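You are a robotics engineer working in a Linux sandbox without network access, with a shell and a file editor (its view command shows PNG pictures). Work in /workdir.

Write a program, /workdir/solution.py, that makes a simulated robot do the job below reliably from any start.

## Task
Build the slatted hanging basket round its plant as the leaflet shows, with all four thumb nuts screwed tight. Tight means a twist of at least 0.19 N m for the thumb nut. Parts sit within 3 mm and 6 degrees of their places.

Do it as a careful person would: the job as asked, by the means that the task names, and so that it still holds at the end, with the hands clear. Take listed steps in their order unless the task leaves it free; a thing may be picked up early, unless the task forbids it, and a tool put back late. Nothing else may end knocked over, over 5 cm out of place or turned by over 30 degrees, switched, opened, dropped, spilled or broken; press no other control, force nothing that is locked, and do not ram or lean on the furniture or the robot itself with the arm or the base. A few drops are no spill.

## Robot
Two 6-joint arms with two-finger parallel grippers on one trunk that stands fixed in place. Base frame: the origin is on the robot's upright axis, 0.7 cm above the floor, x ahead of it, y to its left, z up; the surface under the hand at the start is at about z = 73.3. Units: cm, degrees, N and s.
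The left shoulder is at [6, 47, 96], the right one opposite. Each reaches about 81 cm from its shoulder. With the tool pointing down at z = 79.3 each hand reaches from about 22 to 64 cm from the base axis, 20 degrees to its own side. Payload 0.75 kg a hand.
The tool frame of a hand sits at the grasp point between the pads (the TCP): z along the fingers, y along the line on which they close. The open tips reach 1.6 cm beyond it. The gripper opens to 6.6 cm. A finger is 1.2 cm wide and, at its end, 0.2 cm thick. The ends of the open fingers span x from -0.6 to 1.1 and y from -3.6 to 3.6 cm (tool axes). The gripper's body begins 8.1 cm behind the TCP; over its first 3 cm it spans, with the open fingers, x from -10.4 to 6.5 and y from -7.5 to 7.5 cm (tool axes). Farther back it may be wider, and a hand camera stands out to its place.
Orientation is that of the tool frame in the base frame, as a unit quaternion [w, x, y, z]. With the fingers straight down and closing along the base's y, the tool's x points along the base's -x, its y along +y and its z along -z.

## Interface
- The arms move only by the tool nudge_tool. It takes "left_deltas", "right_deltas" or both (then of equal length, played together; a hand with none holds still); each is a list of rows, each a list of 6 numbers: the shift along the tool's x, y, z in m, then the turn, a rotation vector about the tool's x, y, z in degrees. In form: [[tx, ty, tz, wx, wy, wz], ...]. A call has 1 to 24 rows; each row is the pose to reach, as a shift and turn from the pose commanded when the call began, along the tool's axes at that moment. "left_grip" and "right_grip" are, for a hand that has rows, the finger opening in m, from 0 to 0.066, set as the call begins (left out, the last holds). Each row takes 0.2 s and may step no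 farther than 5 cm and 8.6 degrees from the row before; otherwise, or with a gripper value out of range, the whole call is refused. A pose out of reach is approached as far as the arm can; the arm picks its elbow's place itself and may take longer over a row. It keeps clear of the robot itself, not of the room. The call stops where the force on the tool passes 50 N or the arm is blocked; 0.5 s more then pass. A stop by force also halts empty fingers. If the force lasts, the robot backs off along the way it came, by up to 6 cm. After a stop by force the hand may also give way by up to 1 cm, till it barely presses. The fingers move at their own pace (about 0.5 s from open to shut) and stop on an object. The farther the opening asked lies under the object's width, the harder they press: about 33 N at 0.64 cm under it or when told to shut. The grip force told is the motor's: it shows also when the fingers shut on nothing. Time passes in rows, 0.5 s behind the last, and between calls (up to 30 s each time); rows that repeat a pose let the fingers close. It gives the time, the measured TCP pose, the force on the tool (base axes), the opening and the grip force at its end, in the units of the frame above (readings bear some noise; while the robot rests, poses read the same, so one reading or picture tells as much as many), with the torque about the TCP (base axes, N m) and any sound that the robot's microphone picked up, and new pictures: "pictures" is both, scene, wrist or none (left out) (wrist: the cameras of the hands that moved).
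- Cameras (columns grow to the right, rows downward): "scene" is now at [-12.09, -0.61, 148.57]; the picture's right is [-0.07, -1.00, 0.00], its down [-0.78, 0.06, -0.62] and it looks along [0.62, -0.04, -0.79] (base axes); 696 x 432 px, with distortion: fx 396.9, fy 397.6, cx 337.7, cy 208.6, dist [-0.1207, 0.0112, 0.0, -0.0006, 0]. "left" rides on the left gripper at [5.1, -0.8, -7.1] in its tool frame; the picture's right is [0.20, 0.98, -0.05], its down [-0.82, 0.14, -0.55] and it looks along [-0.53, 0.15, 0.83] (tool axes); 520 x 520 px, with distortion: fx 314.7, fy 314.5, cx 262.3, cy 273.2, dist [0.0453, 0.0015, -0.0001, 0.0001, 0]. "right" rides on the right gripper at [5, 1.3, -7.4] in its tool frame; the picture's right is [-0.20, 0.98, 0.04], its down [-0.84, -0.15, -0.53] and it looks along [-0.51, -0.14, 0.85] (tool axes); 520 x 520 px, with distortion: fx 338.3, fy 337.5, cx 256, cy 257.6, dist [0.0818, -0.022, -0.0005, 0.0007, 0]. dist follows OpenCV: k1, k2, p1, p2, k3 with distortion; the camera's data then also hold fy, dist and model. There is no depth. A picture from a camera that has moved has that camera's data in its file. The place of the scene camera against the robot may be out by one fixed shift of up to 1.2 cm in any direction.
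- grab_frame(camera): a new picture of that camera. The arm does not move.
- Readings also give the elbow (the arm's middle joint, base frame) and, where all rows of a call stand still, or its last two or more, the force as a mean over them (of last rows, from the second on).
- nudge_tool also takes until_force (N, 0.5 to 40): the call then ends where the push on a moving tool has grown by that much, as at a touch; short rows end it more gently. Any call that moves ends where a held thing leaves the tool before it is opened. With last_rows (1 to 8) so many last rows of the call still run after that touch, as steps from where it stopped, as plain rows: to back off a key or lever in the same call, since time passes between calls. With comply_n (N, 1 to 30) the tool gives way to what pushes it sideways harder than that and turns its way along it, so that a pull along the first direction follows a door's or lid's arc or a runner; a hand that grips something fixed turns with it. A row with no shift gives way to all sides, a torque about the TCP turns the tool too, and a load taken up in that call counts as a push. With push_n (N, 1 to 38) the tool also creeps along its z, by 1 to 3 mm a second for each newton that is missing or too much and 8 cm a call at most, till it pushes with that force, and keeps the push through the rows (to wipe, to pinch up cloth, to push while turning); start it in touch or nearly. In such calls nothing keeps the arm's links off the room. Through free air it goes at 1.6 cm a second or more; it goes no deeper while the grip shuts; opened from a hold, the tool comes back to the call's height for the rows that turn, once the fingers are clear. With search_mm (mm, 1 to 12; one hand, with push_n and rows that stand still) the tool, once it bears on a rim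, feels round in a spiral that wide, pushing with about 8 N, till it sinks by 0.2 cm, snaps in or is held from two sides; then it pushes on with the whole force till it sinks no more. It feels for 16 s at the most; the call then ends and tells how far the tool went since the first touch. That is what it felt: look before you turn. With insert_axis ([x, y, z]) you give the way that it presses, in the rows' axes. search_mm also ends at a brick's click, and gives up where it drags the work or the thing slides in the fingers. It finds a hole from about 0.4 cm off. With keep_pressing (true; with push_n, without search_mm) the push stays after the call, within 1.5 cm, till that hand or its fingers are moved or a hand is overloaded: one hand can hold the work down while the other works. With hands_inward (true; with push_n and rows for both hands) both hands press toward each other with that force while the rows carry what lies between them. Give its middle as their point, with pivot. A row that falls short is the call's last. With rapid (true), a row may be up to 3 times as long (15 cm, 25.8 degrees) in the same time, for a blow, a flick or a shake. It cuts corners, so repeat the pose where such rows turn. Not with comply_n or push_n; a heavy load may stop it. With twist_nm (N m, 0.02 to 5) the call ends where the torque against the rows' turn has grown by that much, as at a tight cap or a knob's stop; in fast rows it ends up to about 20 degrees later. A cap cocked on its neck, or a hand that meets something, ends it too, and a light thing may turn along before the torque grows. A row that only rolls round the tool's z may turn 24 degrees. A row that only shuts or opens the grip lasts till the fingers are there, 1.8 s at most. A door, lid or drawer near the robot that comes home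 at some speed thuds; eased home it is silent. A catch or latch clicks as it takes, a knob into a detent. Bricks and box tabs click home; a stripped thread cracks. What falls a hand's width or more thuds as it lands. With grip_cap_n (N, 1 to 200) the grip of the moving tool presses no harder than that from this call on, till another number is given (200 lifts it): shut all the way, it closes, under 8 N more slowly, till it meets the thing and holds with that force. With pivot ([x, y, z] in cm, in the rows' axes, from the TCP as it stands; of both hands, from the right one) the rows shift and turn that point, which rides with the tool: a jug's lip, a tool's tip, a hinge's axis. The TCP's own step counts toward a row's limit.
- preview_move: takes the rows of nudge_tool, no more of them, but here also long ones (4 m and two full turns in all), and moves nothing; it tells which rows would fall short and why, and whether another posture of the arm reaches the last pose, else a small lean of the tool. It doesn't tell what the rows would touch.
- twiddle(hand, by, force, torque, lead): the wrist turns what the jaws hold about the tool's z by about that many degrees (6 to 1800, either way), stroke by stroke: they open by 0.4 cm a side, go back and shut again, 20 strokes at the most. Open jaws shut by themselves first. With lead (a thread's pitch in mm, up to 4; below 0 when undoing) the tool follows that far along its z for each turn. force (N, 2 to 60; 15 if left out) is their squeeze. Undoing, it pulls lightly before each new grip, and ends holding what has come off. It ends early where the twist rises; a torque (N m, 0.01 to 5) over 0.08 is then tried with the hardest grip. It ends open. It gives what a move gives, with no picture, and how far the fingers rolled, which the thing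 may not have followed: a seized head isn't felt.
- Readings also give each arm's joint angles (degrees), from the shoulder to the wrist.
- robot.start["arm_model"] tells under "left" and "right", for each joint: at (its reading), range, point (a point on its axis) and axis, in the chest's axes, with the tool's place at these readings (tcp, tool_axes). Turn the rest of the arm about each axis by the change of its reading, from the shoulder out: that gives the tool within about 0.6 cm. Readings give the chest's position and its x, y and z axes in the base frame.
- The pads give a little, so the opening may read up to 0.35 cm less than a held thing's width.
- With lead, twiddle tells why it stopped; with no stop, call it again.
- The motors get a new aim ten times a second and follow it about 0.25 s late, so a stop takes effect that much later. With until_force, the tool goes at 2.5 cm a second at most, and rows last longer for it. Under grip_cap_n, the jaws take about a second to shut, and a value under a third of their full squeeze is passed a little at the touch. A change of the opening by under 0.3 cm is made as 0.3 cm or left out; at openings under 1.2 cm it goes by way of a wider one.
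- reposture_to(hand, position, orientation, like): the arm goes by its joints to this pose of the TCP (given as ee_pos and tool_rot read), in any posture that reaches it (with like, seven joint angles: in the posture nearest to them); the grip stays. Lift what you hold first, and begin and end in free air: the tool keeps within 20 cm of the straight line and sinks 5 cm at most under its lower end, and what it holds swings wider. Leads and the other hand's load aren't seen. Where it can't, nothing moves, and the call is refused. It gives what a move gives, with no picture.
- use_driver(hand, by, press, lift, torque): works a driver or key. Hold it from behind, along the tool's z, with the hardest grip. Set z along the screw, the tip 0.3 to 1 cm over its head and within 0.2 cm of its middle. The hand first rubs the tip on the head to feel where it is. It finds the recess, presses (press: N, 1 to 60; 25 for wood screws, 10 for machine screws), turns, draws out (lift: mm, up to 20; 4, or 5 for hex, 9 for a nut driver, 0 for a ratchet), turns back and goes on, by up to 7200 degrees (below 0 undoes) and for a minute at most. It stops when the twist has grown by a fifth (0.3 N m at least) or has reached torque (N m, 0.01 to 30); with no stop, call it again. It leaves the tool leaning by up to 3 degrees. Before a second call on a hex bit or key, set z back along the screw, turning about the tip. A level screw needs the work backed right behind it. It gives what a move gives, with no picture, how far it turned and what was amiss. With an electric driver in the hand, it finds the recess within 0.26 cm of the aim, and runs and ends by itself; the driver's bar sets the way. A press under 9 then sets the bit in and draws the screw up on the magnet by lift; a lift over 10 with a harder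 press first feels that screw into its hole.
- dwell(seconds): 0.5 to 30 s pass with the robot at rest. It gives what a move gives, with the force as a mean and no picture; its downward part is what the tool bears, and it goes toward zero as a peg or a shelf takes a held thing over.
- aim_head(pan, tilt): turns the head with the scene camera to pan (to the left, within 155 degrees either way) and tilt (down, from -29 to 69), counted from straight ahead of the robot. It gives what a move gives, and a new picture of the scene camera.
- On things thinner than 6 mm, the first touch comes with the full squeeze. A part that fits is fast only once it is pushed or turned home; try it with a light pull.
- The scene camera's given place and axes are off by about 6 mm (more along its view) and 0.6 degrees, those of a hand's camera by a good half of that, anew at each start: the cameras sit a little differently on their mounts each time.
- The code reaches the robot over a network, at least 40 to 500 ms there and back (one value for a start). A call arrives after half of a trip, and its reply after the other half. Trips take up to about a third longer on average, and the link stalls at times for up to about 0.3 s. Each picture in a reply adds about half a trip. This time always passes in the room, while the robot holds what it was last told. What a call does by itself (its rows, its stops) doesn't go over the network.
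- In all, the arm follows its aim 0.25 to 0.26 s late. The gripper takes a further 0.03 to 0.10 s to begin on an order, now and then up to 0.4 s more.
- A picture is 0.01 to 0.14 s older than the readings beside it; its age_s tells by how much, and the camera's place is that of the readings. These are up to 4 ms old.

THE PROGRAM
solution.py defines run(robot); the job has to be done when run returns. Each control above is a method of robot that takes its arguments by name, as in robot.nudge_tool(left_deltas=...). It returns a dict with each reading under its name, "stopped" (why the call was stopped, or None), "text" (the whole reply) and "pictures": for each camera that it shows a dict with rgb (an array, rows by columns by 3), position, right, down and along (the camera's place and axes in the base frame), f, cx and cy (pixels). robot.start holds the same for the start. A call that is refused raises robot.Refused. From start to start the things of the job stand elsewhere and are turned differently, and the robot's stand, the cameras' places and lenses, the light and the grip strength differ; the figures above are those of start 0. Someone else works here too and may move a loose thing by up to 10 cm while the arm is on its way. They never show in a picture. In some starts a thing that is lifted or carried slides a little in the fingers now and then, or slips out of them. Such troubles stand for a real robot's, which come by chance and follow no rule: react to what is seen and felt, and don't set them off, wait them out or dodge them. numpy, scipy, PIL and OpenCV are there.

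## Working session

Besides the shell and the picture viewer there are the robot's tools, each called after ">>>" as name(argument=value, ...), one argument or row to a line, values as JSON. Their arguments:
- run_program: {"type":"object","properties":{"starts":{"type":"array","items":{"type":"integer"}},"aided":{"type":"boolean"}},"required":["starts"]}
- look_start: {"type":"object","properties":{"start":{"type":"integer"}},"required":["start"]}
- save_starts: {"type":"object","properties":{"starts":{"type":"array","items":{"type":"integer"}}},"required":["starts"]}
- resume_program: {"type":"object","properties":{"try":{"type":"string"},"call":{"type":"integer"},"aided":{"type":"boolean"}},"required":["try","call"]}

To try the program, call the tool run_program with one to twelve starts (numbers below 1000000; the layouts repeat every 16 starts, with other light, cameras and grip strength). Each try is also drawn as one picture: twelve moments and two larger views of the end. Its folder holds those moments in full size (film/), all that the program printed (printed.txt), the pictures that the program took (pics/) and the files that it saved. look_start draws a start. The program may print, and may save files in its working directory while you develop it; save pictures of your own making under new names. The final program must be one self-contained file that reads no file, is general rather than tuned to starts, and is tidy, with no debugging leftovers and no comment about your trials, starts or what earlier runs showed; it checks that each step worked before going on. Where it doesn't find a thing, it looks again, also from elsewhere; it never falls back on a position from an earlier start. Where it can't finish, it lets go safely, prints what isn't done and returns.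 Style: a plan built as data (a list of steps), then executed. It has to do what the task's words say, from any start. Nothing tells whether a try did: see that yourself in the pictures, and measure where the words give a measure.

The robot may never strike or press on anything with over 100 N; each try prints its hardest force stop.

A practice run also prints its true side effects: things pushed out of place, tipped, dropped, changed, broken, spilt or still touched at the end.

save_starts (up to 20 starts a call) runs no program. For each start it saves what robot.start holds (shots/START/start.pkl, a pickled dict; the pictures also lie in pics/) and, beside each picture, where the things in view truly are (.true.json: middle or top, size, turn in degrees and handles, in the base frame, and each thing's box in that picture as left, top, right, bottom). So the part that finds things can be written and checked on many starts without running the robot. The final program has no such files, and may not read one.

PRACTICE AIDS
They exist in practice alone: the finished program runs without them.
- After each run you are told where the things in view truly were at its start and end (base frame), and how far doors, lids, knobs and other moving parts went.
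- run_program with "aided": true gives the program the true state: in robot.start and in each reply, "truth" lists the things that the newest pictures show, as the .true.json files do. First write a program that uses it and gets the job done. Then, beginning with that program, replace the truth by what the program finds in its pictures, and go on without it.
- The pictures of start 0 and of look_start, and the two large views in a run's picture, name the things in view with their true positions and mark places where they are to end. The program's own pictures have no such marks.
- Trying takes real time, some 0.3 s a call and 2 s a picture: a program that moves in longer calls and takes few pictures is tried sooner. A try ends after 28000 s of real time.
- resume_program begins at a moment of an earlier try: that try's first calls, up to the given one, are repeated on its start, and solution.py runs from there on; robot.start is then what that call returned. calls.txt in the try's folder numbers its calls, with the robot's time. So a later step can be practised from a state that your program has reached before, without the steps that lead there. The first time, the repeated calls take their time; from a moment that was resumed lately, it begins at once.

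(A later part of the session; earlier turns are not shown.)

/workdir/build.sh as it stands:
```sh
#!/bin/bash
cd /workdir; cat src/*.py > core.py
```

>>> run_program(
  starts=[176,177,178,179,181,182,183,184,185,186,187,190],
)

```text
start 176: the program ran to its end; ended at 2608 s after 1232 calls; force stops 0; side effects: none; picture: runs/038_start176/film.png
truly, at the start (base frame, cm): slatted basket floor middle [48.2, 10.2, 79.8], turned -89.0 degrees; potted calibrachoa middle [33.5, 14.4, 81.3], turned 159.0 degrees; brown slat middle [39.0, 26.7, 74.0], turned -9.0 degrees; brown slat middle [58.1, -8.2, 74.0], turned -104.0 degrees; brown slat middle [37.6, -19.4, 74.0], turned 33.0 degrees; brown slat middle [32.4, -12.4, 74.0], turned -172.0 degrees; white slat middle [37.7, 41.1, 74.0], turned -3.0 degrees; white slat middle [41.2, -6.8, 74.0], turned 175.0 degrees; white slat middle [56.0, 37.8, 74.0], turned -13.0 degrees; white slat middle [42.5, 58.4, 74.0], turned 103.0 degrees; brown slat middle [53.7, 55.0, 74.0], turned -21.0 degrees; brown slat middle [36.9, 31.9, 74.0], turned -6.0 degrees; brown slat middle [32.8, -39.2, 74.0], turned -176.0 degrees; brown slat middle [51.6, -29.1, 74.0], turned 17.0 degrees; hanger strap middle [52.8, 28.6, 75.5], turned -95.0 degrees; hanger strap middle [64.5, 8.1, 75.5], turned 32.0 degrees
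truly, at the end (base frame, cm): slatted basket floor middle [42.6, 15.2, 79.8], turned -62.0 degrees; potted calibrachoa middle [42.5, 15.2, 83.8], turned 6.0 degrees; brown slat middle [45.2, 10.3, 78.1], turned -152.0 degrees; brown slat middle [37.7, 12.6, 82.5], turned -63.0 degrees; brown slat middle [47.5, 17.8, 82.5], turned 117.0 degrees; brown slat middle [40.0, 20.1, 78.1], turned 27.0 degrees; white slat middle [40.0, 20.1, 81.0], turned 27.0 degrees; white slat middle [45.2, 10.2, 81.0], turned 27.0 degrees; white slat middle [37.7, 12.7, 79.6], turned -62.0 degrees; white slat middle [47.5, 17.8, 79.6], turned -62.0 degrees; brown slat middle [47.4, 17.8, 76.6], turned -62.0 degrees; brown slat middle [37.6, 12.6, 76.6], turned -62.0 degrees; brown slat middle [40.1, 20.1, 84.0], turned 28.0 degrees; brown slat middle [45.2, 10.2, 84.0], turned -152.0 degrees; hanger strap middle [40.0, 20.1, 86.9], turned 28.0 degrees; hanger strap middle [45.2, 10.2, 86.9], turned 28.0 degrees
The basket is built round its plant, with all four nuts tight.

start 177: the program ran to its end; ended at 2171 s after 921 calls; force stops 0; side effects: sb hanger was dropped, not set down; picture: runs/038_start177/film.png
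truly, at the start (base frame, cm): slatted basket floor middle [44.0, -17.3, 81.4], turned -96.0 degrees; potted calibrachoa middle [43.4, -4.2, 83.0], turned 127.0 degrees; brown slat middle [53.7, 10.1, 74.7], turned -63.0 degrees; brown slat middle [33.6, -29.4, 74.7], turned 10.0 degrees; brown slat middle [32.9, 8.8, 74.7], turned 12.0 degrees; brown slat middle [35.5, 3.6, 74.7], turned -160.0 degrees; white slat middle [37.9, -40.2, 74.7], turned -169.0 degrees; white slat middle [34.6, -36.1, 74.7], turned 5.0 degrees; white slat middle [31.7, 14.2, 74.7], turned 6.0 degrees; white slat middle [40.9, -48.1, 74.7], turned -16.0 degrees; brown slat middle [43.5, 31.3, 74.7], turned 39.0 degrees; brown slat middle [36.6, -54.4, 74.7], turned -10.0 degrees; brown slat middle [31.3, 31.1, 74.7], turned 94.0 degrees; brown slat middle [41.7, -67.9, 74.7], turned -168.0 degrees; hanger strap middle [60.4, -19.4, 76.4], turned -91.0 degrees; hanger strap middle [56.4, -37.4, 76.4], turned -57.0 degrees
truly, at the end (base frame, cm): slatted basket floor middle [40.5, -17.5, 81.4], turned -81.0 degrees; potted calibrachoa middle [40.7, -17.6, 86.0], turned 65.0 degrees; brown slat middle [47.0, -16.6, 84.6], turned -80.0 degrees; brown slat middle [41.6, -23.9, 79.4], turned 9.0 degrees; brown slat middle [34.2, -18.6, 84.6], turned -81.0 degrees; brown slat middle [46.9, -16.4, 77.7], turned -81.0 degrees; white slat middle [46.9, -16.4, 81.1], turned -81.0 degrees; white slat middle [39.5, -11.1, 82.9], turned 9.0 degrees; white slat middle [41.6, -23.9, 82.9], turned 10.0 degrees; white slat middle [34.2, -18.6, 81.1], turned -81.0 degrees; brown slat middle [41.6, -23.9, 86.3], turned -170.0 degrees; brown slat middle [39.5, -11.1, 79.4], turned 9.0 degrees; brown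 slat middle [39.5, -11.1, 86.3], turned 10.0 degrees; brown slat middle [34.1, -18.6, 77.7], turned 99.0 degrees; hanger strap middle [39.6, -11.0, 89.7], turned -171.0 degrees; hanger strap middle [53.0, -38.3, 74.5], turned -43.0 degrees
Could not thread a strap of layer 7 on the rods: a strap is missing.

start 178: the program ran to its end; ended at 834 s after 308 calls; force stops 0; side effects: none; picture: runs/038_start178/film.png
truly, at the start (base frame, cm): slatted basket floor middle [55.6, 0.6, 80.8], turned -23.0 degrees; potted calibrachoa middle [32.6, -8.4, 82.3], turned 142.0 degrees; brown slat middle [42.0, 31.9, 74.3], turned -171.0 degrees; brown slat middle [33.8, -17.9, 74.3], turned 6.0 degrees; brown slat middle [44.8, -43.2, 74.3], turned -18.0 degrees; brown slat middle [33.6, 8.9, 74.3], turned -129.0 degrees; white slat middle [42.1, -23.1, 74.3], turned 4.0 degrees; white slat middle [36.7, 20.7, 74.3], turned 3.0 degrees; white slat middle [65.5, 17.4, 74.3], turned -125.0 degrees; white slat middle [34.3, 43.8, 74.3], turned 95.0 degrees; brown slat middle [38.4, 25.2, 74.3], turned 3.0 degrees; brown slat middle [41.1, -34.8, 74.3], turned 18.0 degrees; brown slat middle [37.0, -28.2, 74.3], turned -178.0 degrees; brown slat middle [40.9, -52.1, 74.3], turned -161.0 degrees; hanger strap middle [63.5, 31.8, 76.0], turned -166.0 degrees; hanger strap middle [57.5, -29.3, 76.0], turned -5.0 degrees
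truly, at the end (base frame, cm): slatted basket floor middle [40.9, 22.4, 81.5], turned 64.0 degrees; potted calibrachoa middle [32.6, -8.4, 82.3], turned 142.0 degrees; brown slat middle [41.9, 32.7, 74.3], turned -177.0 degrees; brown slat middle [33.8, -17.9, 74.3], turned 6.0 degrees; brown slat middle [44.8, -43.2, 74.3], turned -18.0 degrees; brown slat middle [49.4, 39.2, 74.3], turned 165.0 degrees; white slat middle [42.1, -23.1, 74.3], turned 4.0 degrees; white slat middle [50.6, 52.0, 74.3], turned 0.0 degrees; white slat middle [65.5, 17.4, 74.3], turned -125.0 degrees; white slat middle [34.3, 43.8, 74.3], turned 95.0 degrees; brown slat middle [39.3, 26.0, 74.3], turned 4.0 degrees; brown slat middle [41.1, -34.8, 74.3], turned 18.0 degrees; brown slat middle [37.0, -28.2, 74.3], turned -178.0 degrees; brown slat middle [40.9, -52.1, 74.3], turned -161.0 degrees; hanger strap middle [63.5, 31.8, 76.0], turned -166.0 degrees; hanger strap middle [57.5, -29.3, 76.0], turned -5.0 degrees
Could not stand the floor within reach: the basket's floor isn't where it was.

start 179: the program ran to its end; ended at 2776 s after 1239 calls; force stops 0; side effects: none; picture: runs/038_start179/film.png
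truly, at the start (base frame, cm): slatted basket floor middle [45.7, -27.6, 80.4], turned -92.0 degrees; potted calibrachoa middle [62.1, -19.3, 81.8], turned -120.0 degrees; brown slat middle [55.0, -46.7, 74.4], turned -161.0 degrees; brown slat middle [56.0, -71.1, 74.4], turned 1.0 degrees; brown slat middle [45.3, -16.2, 74.4], turned -173.0 degrees; brown slat middle [36.8, -45.1, 74.4], turned -2.0 degrees; white slat middle [41.7, -4.6, 74.4], turned 176.0 degrees; white slat middle [46.7, -10.4, 74.4], turned 9.0 degrees; white slat middle [35.9, 15.0, 74.4], turned 31.0 degrees; white slat middle [36.5, -40.6, 74.4], turned 1.0 degrees; brown slat middle [60.9, 6.4, 74.4], turned -89.0 degrees; brown slat middle [36.4, -57.8, 74.4], turned -8.0 degrees; brown slat middle [50.0, 5.8, 74.4], turned 158.0 degrees; brown slat middle [33.5, -67.1, 74.4], turned -43.0 degrees; hanger strap middle [60.5, -8.9, 76.0], turned 53.0 degrees; hanger strap middle [54.1, -61.0, 76.0], turned -151.0 degrees
truly, at the end (base frame, cm): slatted basket floor middle [45.8, -28.0, 80.4], turned -93.0 degrees; potted calibrachoa middle [45.9, -28.0, 84.5], turned -84.0 degrees; brown slat middle [51.5, -28.4, 77.1], turned -93.0 degrees; brown slat middle [40.1, -27.6, 77.1], turned 87.0 degrees; brown slat middle [51.6, -28.4, 83.2], turned -93.0 degrees; brown slat middle [46.2, -22.3, 78.6], turned -3.0 degrees; white slat middle [51.6, -28.3, 80.2], turned 86.0 degrees; white slat middle [40.1, -27.8, 80.2], turned -93.0 degrees; white slat middle [46.2, -22.4, 81.7], turned -3.0 degrees; white slat middle [45.5, -33.8, 81.7], turned 177.0 degrees; brown slat middle [45.5, -33.8, 84.7], turned -3.0 degrees; brown slat middle [40.2, -27.7, 83.2], turned 87.0 degrees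; brown slat middle [46.2, -22.3, 84.7], turned -3.0 degrees; brown slat middle [45.5, -33.8, 78.6], turned -4.0 degrees; hanger strap middle [45.5, -33.7, 87.8], turned 177.0 degrees; hanger strap middle [46.2, -22.4, 87.8], turned 177.0 degrees
The basket is built round its plant, with all four nuts tight.

start 181: the program ran to its end; ended at 2237 s after 1026 calls; force stops 0; side effects: none; picture: runs/038_start181/film.png
truly, at the start (base frame, cm): slatted basket floor middle [40.8, -22.9, 80.3], turned -87.0 degrees; potted calibrachoa middle [28.2, -18.9, 81.7], turned -79.0 degrees; brown slat middle [36.3, -51.3, 74.1], turned -173.0 degrees; brown slat middle [56.5, -21.2, 74.1], turned -101.0 degrees; brown slat middle [35.0, 5.7, 74.1], turned 4.0 degrees; brown slat middle [32.3, -38.4, 74.1], turned 25.0 degrees; white slat middle [33.5, 1.2, 74.1], turned 175.0 degrees; white slat middle [29.3, -70.5, 74.1], turned -171.0 degrees; white slat middle [47.6, 22.5, 74.1], turned 174.0 degrees; white slat middle [38.3, -60.3, 74.1], turned 16.0 degrees; brown slat middle [36.1, 11.7, 74.1], turned -7.0 degrees; brown slat middle [34.2, -45.3, 74.1], turned -166.0 degrees; brown slat middle [43.6, 15.3, 74.1], turned 164.0 degrees; brown slat middle [33.9, -5.5, 74.1], turned 179.0 degrees; hanger strap middle [52.7, 2.7, 75.7], turned 93.0 degrees; hanger strap middle [55.3, -45.1, 75.7], turned -56.0 degrees
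truly, at the end (base frame, cm): slatted basket floor middle [41.3, -22.7, 80.3], turned -84.0 degrees; potted calibrachoa middle [41.3, -22.6, 84.4], turned -43.0 degrees; brown slat middle [40.6, -16.9, 78.4], turned 6.0 degrees; brown slat middle [35.4, -23.3, 83.1], turned -84.0 degrees; brown slat middle [47.2, -22.1, 83.1], turned -84.0 degrees; brown slat middle [35.4, -23.3, 76.8], turned -84.0 degrees; white slat middle [41.9, -28.6, 81.5], turned -174.0 degrees; white slat middle [47.2, -22.1, 80.0], turned -84.0 degrees; white slat middle [40.7, -16.8, 81.5], turned -174.0 degrees; white slat middle [35.5, -23.3, 80.0], turned 96.0 degrees; brown slat middle [41.9, -28.6, 84.7], turned -174.0 degrees; brown slat middle [41.9, -28.6, 78.4], turned 6.0 degrees; brown slat middle [40.7, -16.9, 84.7], turned -174.0 degrees; brown slat middle [47.2, -22.1, 76.8], turned -84.0 degrees; hanger strap middle [40.7, -16.9, 87.8], turned -174.0 degrees; hanger strap middle [41.9, -28.6, 87.8], turned 6.0 degrees
The basket is built round its plant, with all four nuts tight.

start 182: the program ran to its end; ended at 3024 s after 1266 calls; force stops 0; side effects: none; picture: runs/038_start182/film.png
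truly, at the start (base frame, cm): slatted basket floor middle [40.7, -17.4, 79.8], turned -61.0 degrees; potted calibrachoa middle [54.8, -24.5, 81.1], turned 48.0 degrees; brown slat middle [36.8, -3.2, 73.9], turned -158.0 degrees; brown slat middle [41.1, -58.3, 73.9], turned 178.0 degrees; brown slat middle [52.7, -13.0, 73.9], turned -87.0 degrees; brown slat middle [35.2, 16.3, 73.9], turned -20.0 degrees; white slat middle [29.1, 1.7, 73.9], turned -2.0 degrees; white slat middle [60.4, -47.0, 73.9], turned -155.0 degrees; white slat middle [25.1, -57.3, 73.9], turned -95.0 degrees; white slat middle [26.9, -16.5, 73.9], turned -88.0 degrees; brown slat middle [29.5, -33.0, 73.9], turned 29.0 degrees; brown slat middle [30.5, -45.1, 73.9], turned -3.0 degrees; brown slat middle [38.7, 7.5, 73.9], turned 168.0 degrees; brown slat middle [50.8, 20.6, 73.9], turned 33.0 degrees; hanger strap middle [57.8, 3.8, 75.4], turned -88.0 degrees; hanger strap middle [53.4, -37.4, 75.4], turned 136.0 degrees
truly, at the end (base frame, cm): slatted basket floor middle [40.7, -17.5, 79.8], turned -61.0 degrees; potted calibrachoa middle [40.7, -17.5, 83.8], turned 137.0 degrees; brown slat middle [35.7, -20.2, 76.5], turned 119.0 degrees; brown slat middle [45.7, -14.8, 82.5], turned 119.0 degrees; brown slat middle [45.6, -14.7, 76.5], turned -61.0 degrees; brown slat middle [43.4, -22.4, 84.0], turned -151.0 degrees; white slat middle [43.3, -22.4, 81.0], turned -151.0 degrees; white slat middle [45.6, -14.7, 79.5], turned -61.0 degrees; white slat middle [35.7, -20.3, 79.5], turned -61.0 degrees; white slat middle [37.9, -12.5, 81.0], turned -151.0 degrees; brown slat middle [37.9, -12.6, 78.0], turned 29.0 degrees; brown slat middle [43.4, -22.4, 78.0], turned -151.0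 degrees; brown slat middle [35.7, -20.2, 82.5], turned 119.0 degrees; brown slat middle [37.9, -12.5, 84.0], turned -151.0 degrees; hanger strap middle [38.0, -12.5, 87.0], turned -151.0 degrees; hanger strap middle [43.4, -22.5, 87.0], turned 29.0 degrees
The basket is built round its plant, with all four nuts tight.

start 183: the program ran to its end; ended at 407 s after 158 calls; force stops 1, the hardest at 60 N; side effects: sb floor is still touched; picture: runs/038_start183/film.png
truly, at the start (base frame, cm): slatted basket floor middle [43.5, -2.3, 81.1], turned 172.0 degrees; potted calibrachoa middle [30.7, -5.2, 82.4], turned -4.0 degrees; brown slat middle [43.7, 37.8, 75.1], turned -1.0 degrees; brown slat middle [36.4, -11.8, 75.1], turned -8.0 degrees; brown slat middle [28.2, -41.2, 75.1], turned 70.0 degrees; brown slat middle [32.6, -24.1, 75.1], turned 148.0 degrees; white slat middle [39.7, 27.5, 75.1], turned 172.0 degrees; white slat middle [36.3, -17.6, 75.1], turned 177.0 degrees; white slat middle [44.2, 48.9, 75.1], turned 177.0 degrees; white slat middle [50.5, 32.2, 75.1], turned 165.0 degrees; brown slat middle [35.2, 15.0, 75.1], turned -179.0 degrees; brown slat middle [56.5, -35.2, 75.1], turned 25.0 degrees; brown slat middle [60.1, 10.5, 75.1], turned -96.0 degrees; brown slat middle [40.9, -49.0, 75.1], turned 130.0 degrees; hanger strap middle [55.6, 19.8, 76.6], turned -92.0 degrees; hanger strap middle [51.7, -25.3, 76.6], turned 13.0 degrees
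truly, at the end (base frame, cm): slatted basket floor middle [45.3, -31.6, 108.7], turned 167.0 degrees; potted calibrachoa middle [34.9, -36.4, 77.0], turned 103.0 degrees; brown slat middle [43.7, 37.8, 75.1], turned -1.0 degrees; brown slat middle [36.4, -11.5, 75.1], turned -8.0 degrees; brown slat middle [24.9, -47.1, 75.1], turned 70.0 degrees; brown slat middle [34.7, -19.7, 75.1], turned 172.0 degrees; white slat middle [39.7, 27.5, 75.1], turned 172.0 degrees; white slat middle [36.3, -17.6, 75.1], turned 176.0 degrees; white slat middle [44.2, 48.9, 75.1], turned 177.0 degrees; white slat middle [50.5, 32.2, 75.1], turned 165.0 degrees; brown slat middle [35.2, 15.0, 75.1], turned -179.0 degrees; brown slat middle [49.7, -50.7, 75.1], turned -60.0 degrees; brown slat middle [60.1, 10.5, 75.1], turned -96.0 degrees; brown slat middle [40.9, -49.0, 75.1], turned 130.0 degrees; hanger strap middle [55.6, 19.8, 76.6], turned -92.0 degrees; hanger strap middle [46.2, -58.0, 76.6], turned -16.0 degrees
Could not stand the floor within reach: .

start 184: the program ran to its end; ended at 2745 s after 1224 calls; force stops 0; side effects: none; picture: runs/038_start184/film.png
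truly, at the start (base frame, cm): slatted basket floor middle [47.5, -15.9, 81.1], turned -74.0 degrees; potted calibrachoa middle [34.7, -11.3, 82.5], turned -159.0 degrees; brown slat middle [39.6, -3.3, 75.2], turned 15.0 degrees; brown slat middle [40.8, -32.8, 75.2], turned 1.0 degrees; brown slat middle [34.3, 11.7, 75.2], turned 16.0 degrees; brown slat middle [43.5, -58.1, 75.2], turned -89.0 degrees; white slat middle [58.3, -43.3, 75.2], turned 13.0 degrees; white slat middle [33.7, 29.4, 75.2], turned -117.0 degrees; white slat middle [36.3, 2.3, 75.2], turned 4.0 degrees; white slat middle [57.4, -55.0, 75.2], turned 94.0 degrees; brown slat middle [35.9, 16.6, 75.2], turned 18.0 degrees; brown slat middle [37.6, -55.3, 75.2], turned -86.0 degrees; brown slat middle [39.0, -40.0, 75.2], turned 172.0 degrees; brown slat middle [39.7, 22.5, 75.2], turned 23.0 degrees; hanger strap middle [51.4, 15.6, 76.7], turned -27.0 degrees; hanger strap middle [64.4, -10.9, 76.7], turned 88.0 degrees
truly, at the end (base frame, cm): slatted basket floor middle [44.8, -20.6, 81.1], turned -105.0 degrees; potted calibrachoa middle [44.9, -20.6, 85.1], turned -54.0 degrees; brown slat middle [39.4, -19.1, 77.9], turned 75.0 degrees; brown slat middle [50.3, -22.0, 83.8], turned 75.0 degrees; brown slat middle [39.3, -19.1, 83.8], turned -105.0 degrees; brown slat middle [50.2, -22.0, 77.9], turned -105.0 degrees; white slat middle [43.4, -26.0, 82.3], turned -15.0 degrees; white slat middle [46.2, -15.1, 82.3], turned 165.0 degrees; white slat middle [39.4, -19.1, 80.9], turned 75.0 degrees; white slat middle [50.2, -22.0, 80.9], turned 75.0 degrees; brown slat middle [43.3, -26.0, 85.3], turned 166.0 degrees; brown slat middle [43.4, -26.0, 79.4], turned -15.0 degrees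; brown slat middle [46.2, -15.1, 79.4], turned 165.0 degrees; brown slat middle [46.3, -15.1, 85.3], turned -15.0 degrees; hanger strap middle [46.2, -15.1, 88.3], turned 165.0 degrees; hanger strap middle [43.4, -26.1, 88.3], turned 165.0 degrees
The basket is built round its plant, with all four nuts tight.

start 185: the program ran to its end; ended at 1882 s after 858 calls; force stops 0; side effects: none; picture: runs/038_start185/film.png
truly, at the start (base frame, cm): slatted basket floor middle [41.9, -12.9, 82.0], turned -81.0 degrees; potted calibrachoa middle [59.0, -20.4, 83.5], turned 81.0 degrees; brown slat middle [51.6, -52.0, 75.6], turned -3.0 degrees; brown slat middle [32.3, 20.0, 75.6], turned 164.0 degrees; brown slat middle [41.4, 13.2, 75.6], turned -11.0 degrees; brown slat middle [41.0, -30.7, 75.6], turned -15.0 degrees; white slat middle [34.9, 1.0, 75.6], turned 26.0 degrees; white slat middle [38.9, -37.1, 75.6], turned -21.0 degrees; white slat middle [55.2, -34.6, 75.6], turned -122.0 degrees; white slat middle [35.7, 6.7, 75.6], turned -166.0 degrees; brown slat middle [33.9, 35.0, 75.6], turned 170.0 degrees; brown slat middle [34.5, -50.9, 75.6], turned 132.0 degrees; brown slat middle [58.3, 15.9, 75.6], turned 95.0 degrees; brown slat middle [42.4, -25.8, 75.6], turned -3.0 degrees; hanger strap middle [64.6, -6.6, 77.2], turned 105.0 degrees; hanger strap middle [71.5, -29.7, 77.2], turned 54.0 degrees
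truly, at the end (base frame, cm): slatted basket floor middle [40.4, -16.3, 82.0], turned -80.0 degrees; potted calibrachoa middle [40.5, -16.3, 86.4], turned -39.0 degrees; brown slat middle [39.4, -10.2, 80.1], turned 10.0 degrees; brown slat middle [34.2, -17.3, 85.0], turned 100.0 degrees; brown slat middle [46.4, -15.2, 85.0], turned -80.0 degrees; brown slat middle [34.2, -17.3, 78.4], turned 99.0 degrees; white slat middle [41.4, -22.4, 83.4], turned 10.0 degrees; white slat middle [46.6, -15.2, 81.7], turned -80.0 degrees; white slat middle [34.3, -17.3, 81.7], turned 100.0 degrees; white slat middle [39.4, -10.1, 83.4], turned -170.0 degrees; brown slat middle [39.3, -10.2, 86.7], turned 10.0 degrees; brown slat middle [46.5, -15.3, 78.4], turned 99.0 degrees; brown slat middle [41.4, -22.3, 86.7], turned 10.0 degrees; brown slat middle [41.4, -22.4, 80.1], turned 9.0 degrees; hanger strap middle [50.6, -4.7, 77.4], turned 109.0 degrees; hanger strap middle [41.5, -22.4, 90.0], turned -170.0 degrees
Could not thread a strap of layer 7 on the rods: a strap doesn't look as expected.

start 186: the program ran to its end; ended at 1232 s after 460 calls; force stops 0; side effects: none; picture: runs/038_start186/film.png
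truly, at the start (base frame, cm): slatted basket floor middle [35.3, -4.9, 81.7], turned 1.0 degrees; potted calibrachoa middle [62.6, -0.9, 83.1], turned -106.0 degrees; brown slat middle [43.7, 14.8, 75.5], turned -171.0 degrees; brown slat middle [37.6, -20.5, 75.5], turned -11.0 degrees; brown slat middle [35.0, -30.3, 75.5], turned -107.0 degrees; brown slat middle [51.4, -21.1, 75.6], turned 109.0 degrees; white slat middle [37.5, 26.5, 75.5], turned -176.0 degrees; white slat middle [40.5, -52.1, 75.5], turned -5.0 degrees; white slat middle [45.0, 10.0, 75.5], turned 14.0 degrees; white slat middle [51.9, -1.0, 75.7], turned 67.0 degrees; brown slat middle [36.8, 21.6, 75.5], turned 8.0 degrees; brown slat middle [50.4, -42.4, 75.5], turned -90.0 degrees; brown slat middle [37.8, 37.0, 75.5], turned 180.0 degrees; brown slat middle [37.4, -45.3, 75.5], turned -11.0 degrees; hanger strap middle [55.5, 22.5, 77.0], turned 31.0 degrees; hanger strap middle [60.4, -23.4, 77.0], turned -43.0 degrees
truly, at the end (base frame, cm): slatted basket floor middle [39.0, -20.6, 81.6], turned -14.0 degrees; potted calibrachoa middle [57.0, -16.9, 77.4], turned 63.0 degrees; brown slat middle [43.7, 14.8, 75.5], turned -171.0 degrees; brown slat middle [46.8, -32.8, 75.5], turned -135.0 degrees; brown slat middle [49.0, -57.9, 75.5], turned -150.0 degrees; brown slat middle [56.1, -41.6, 75.5], turned 90.0 degrees; white slat middle [37.5, 26.5, 75.5], turned -176.0 degrees; white slat middle [40.5, -52.1, 75.5], turned -5.0 degrees; white slat middle [45.0, 10.0, 75.5], turned 14.0 degrees; white slat middle [51.9, -1.0, 75.7], turned 67.0 degrees; brown slat middle [36.8, 21.6, 75.5], turned 8.0 degrees; brown slat middle [50.4, -42.4, 75.5], turned -90.0 degrees; brown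 slat middle [37.8, 37.0, 75.5], turned 180.0 degrees; brown slat middle [37.4, -45.3, 75.5], turned -11.0 degrees; hanger strap middle [55.5, 22.5, 77.0], turned 31.0 degrees; hanger strap middle [60.4, -23.4, 77.0], turned -43.0 degrees
Could not stand the plant in its ring: the plant is missing.

start 187: the program ran to its end; ended at 1276 s after 475 calls; force stops 0; side effects: none; picture: runs/038_start187/film.png
truly, at the start (base frame, cm): slatted basket floor middle [42.1, -6.8, 82.4], turned 0.0 degrees; potted calibrachoa middle [38.8, -20.2, 84.1], turned -85.0 degrees; brown slat middle [54.2, -3.9, 75.8], turned 91.0 degrees; brown slat middle [40.7, -43.3, 75.6], turned 19.0 degrees; brown slat middle [61.4, 21.2, 75.6], turned 67.0 degrees; brown slat middle [39.5, -25.3, 75.6], turned 1.0 degrees; white slat middle [41.7, 9.6, 75.6], turned 22.0 degrees; white slat middle [44.4, -34.1, 75.6], turned 0.0 degrees; white slat middle [39.1, 25.5, 75.6], turned 2.0 degrees; white slat middle [40.8, -58.0, 75.6], turned -2.0 degrees; brown slat middle [38.4, 17.5, 75.6], turned -176.0 degrees; brown slat middle [63.8, -28.2, 75.6], turned -41.0 degrees; brown slat middle [44.4, 29.9, 75.6], turned -2.0 degrees; brown slat middle [40.8, -51.5, 75.6], turned 13.0 degrees; hanger strap middle [65.1, -6.9, 77.4], turned -59.0 degrees; hanger strap middle [60.0, -46.3, 77.4], turned -62.0 degrees
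truly, at the end (base frame, cm): slatted basket floor middle [45.7, -39.0, 82.2], turned 1.0 degrees; potted calibrachoa middle [45.8, -39.0, 86.8], turned -132.0 degrees; brown slat middle [54.2, -3.9, 75.8], turned 91.0 degrees; brown slat middle [45.6, -64.1, 75.6], turned -1.0 degrees; brown slat middle [61.4, 21.2, 75.6], turned 67.0 degrees; brown slat middle [45.8, -45.6, 79.1], turned 1.0 degrees; white slat middle [41.7, 9.6, 75.6], turned 22.0 degrees; white slat middle [44.1, -69.6, 75.6], turned 0.0 degrees; white slat middle [39.1, 25.5, 75.6], turned 2.0 degrees; white slat middle [40.8, -58.0, 75.6], turned -2.0 degrees; brown slat middle [38.4, 17.5, 75.6], turned -176.0 degrees; brown slat middle [45.6, -32.5, 78.5], turned 1.0 degrees; brown slat middle [44.4, 29.9, 75.6], turned -2.0 degrees; brown slat middle [40.8, -51.5, 75.6], turned 13.0 degrees; hanger strap middle [65.1, -6.9, 77.4], turned -59.0 degrees; hanger strap middle [60.0, -46.3, 77.4], turned -62.0 degrees
Could not thread a brown slat of layer 1 on the rods: a brown slat hangs on its rods where the hand can't get

start 190: the program ran to its end; ended at 2211 s after 834 calls; force stops 0; side effects: sb hanger on the floor; picture: runs/038_start190/film.png
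truly, at the start (base frame, cm): slatted basket floor middle [48.8, -37.5, 81.6], turned -101.0 degrees; potted calibrachoa middle [35.8, -28.3, 83.1], turned 166.0 degrees; brown slat middle [37.0, -64.6, 75.5], turned -176.0 degrees; brown slat middle [35.3, -47.4, 75.5], turned -6.0 degrees; brown slat middle [40.9, -9.0, 75.5], turned -6.0 degrees; brown slat middle [47.2, -22.8, 75.5], turned 4.0 degrees; white slat middle [52.7, -53.3, 75.5], turned 52.0 degrees; white slat middle [36.6, -53.7, 75.5], turned 171.0 degrees; white slat middle [52.6, -11.7, 75.5], turned -104.0 degrees; white slat middle [38.7, -15.0, 75.5], turned 164.0 degrees; brown slat middle [40.9, -1.8, 75.5], turned -12.0 degrees; brown slat middle [52.7, -80.1, 75.5], turned 138.0 degrees; brown slat middle [57.6, 8.4, 75.5], turned -12.0 degrees; brown slat middle [32.4, -86.2, 75.5], turned -104.0 degrees; hanger strap middle [63.1, -16.4, 77.1], turned -129.0 degrees; hanger strap middle [30.3, -36.8, 77.1], turned 90.0 degrees
truly, at the end (base frame, cm): slatted basket floor middle [48.6, -37.5, 81.6], turned -101.0 degrees; potted calibrachoa middle [48.5, -37.6, 85.8], turned 96.0 degrees; brown slat middle [49.7, -31.7, 79.8], turned -11.0 degrees; brown slat middle [49.7, -31.7, 86.0], turned -11.0 degrees; brown slat middle [54.3, -38.7, 78.3], turned 79.0 degrees; brown slat middle [54.4, -38.5, 84.5], turned 79.0 degrees; white slat middle [54.4, -38.7, 81.4], turned 79.0 degrees; white slat middle [47.5, -43.2, 82.9], turned 169.0 degrees; white slat middle [49.7, -31.8, 82.9], turned 169.0 degrees; white slat middle [42.9, -36.3, 81.4], turned -101.0 degrees; brown slat middle [47.4, -43.3, 79.8], turned 169.0 degrees; brown slat middle [42.9, -36.4, 84.5], turned -101.0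 degrees; brown slat middle [47.4, -43.3, 86.0], turned -11.0 degrees; brown slat middle [42.8, -36.3, 78.3], turned 79.0 degrees; hanger strap middle [49.8, -31.7, 89.2], turned 169.0 degrees; thumb nut middle [50.2, 16.3, 75.5], turned -99.0 degrees
Could not thread a strap of layer 7 on the rods: a strap is missing.
```

```bash
cd /workdir && ls && wc -l src/*.py && cat solution.py && cat stub.sh && cat final.py
```

```text
__pycache__
ba.py
build.sh
cache
core.py
cv.py
dev.py
devlog.py
dry.py
ed.py
exp.py
final.py
fit1.py
fit2.py
geo.py
harness.py
inject.py
kin.py
ks.py
lj.py
mont.py
nl.py
nl.sh
pics
rp.py
runs
shots
solution.py
src
src_023
src_030
src_034
src_037
start0
stub.sh
t1.py
t10.py
t11.py
t12.py
t13.py
t14.py
t15.py
t2.py
t20.py
t21.py
t22.py
t23.py
t24.py
t3.py
t30.py
t31.py
t32.py
t33.py
t34.py
t4.py
t40.py
t41.py
t42.py
t43.py
t44.py
t45.py
t46.py
t47.py
t48.py
t49.py
t5.py
t50.py
t51.py
t52.py
t6.py
t7.py
t8.py
t9.py
tmp
xb.py
xd.py
xn.py
xp.py
xr.py
    22 src/00_head.py
   166 src/10_geometry.py
   282 src/20_arm.py
    93 src/30_calib.py
   216 src/40_parts.py
   185 src/50_see.py
   278 src/60_bench.py
   206 src/70_choose.py
   161 src/80_hand.py
   303 src/85_build.py
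   179 src/90_job.py
  2091 total
import sys; sys.path.insert(0,'/workdir')
import devlog,core
core.print=lambda *a: None if a[0].startswith(('A nut','Not done')) else print(a[0][:110])
import inject; inject.install(); core.ATTEMPTS=5; core.print=lambda *a: print(a[0][:110]) if a[0].startswith(("Could","The basket")) else None
def run(robot): core.run(robot)
#!/bin/bash
# stub.sh [run ck [last]]
cd /workdir; ./build.sh
{ echo "import sys; sys.path.insert(0,'/workdir')"; echo "import devlog,core"; echo "core.print=lambda *a: None if a[0].startswith(('A nut','Not done')) else print(a[0][:110])"
[ -n "$1" ] && echo "devlog.RESUME=('$1',$2)"; [ -n "$3" ] && echo "devlog.LAST=$3"; echo "def run(robot): core.run(robot)"; } > solution.py
import glob,re,ast,collections
parts=[''.join(l for l in open(f) if not l.rstrip().endswith('# DEV')).strip('\n') for f in sorted(glob.glob('/workdir/src/*.py'))]
s='\n\n\n'.join(parts)+'\n'
open('/workdir/solution.py','w').write(s)
t=ast.parse(s)
for i,l in enumerate(s.split('\n'),1):
    if len(l)>120: print('long',i,len(l),l.strip()[:60])
words=collections.Counter(re.findall(r'\w+',s))
names={n.name for n in ast.walk(t) if isinstance(n,(ast.FunctionDef,ast.ClassDef))}|{n.id for n in ast.walk(t) if isinstance(n,ast.Name)}|{n.attr for n in ast.walk(t) if isinstance(n,ast.Attribute) and isinstance(n.ctx,ast.Store)}
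print('once:',[n for n in names if words[n]==1 and n not in dir(__builtins__)]);print('dev' in words,len(s.split('\n')))
for f in ast.walk(t):
    if isinstance(f,ast.FunctionDef):
        st={n.id for n in ast.walk(f) if isinstance(n,ast.Name) and isinstance(n.ctx,ast.Store)}|{a.arg for a in f.args.args};ld={n.id for n in ast.walk(f) if isinstance(n,ast.Name) and isinstance(n.ctx,ast.Load)}
        if st-ld-{'_','self'}: print('unused',f.name,st-ld-{'_','self'})
```

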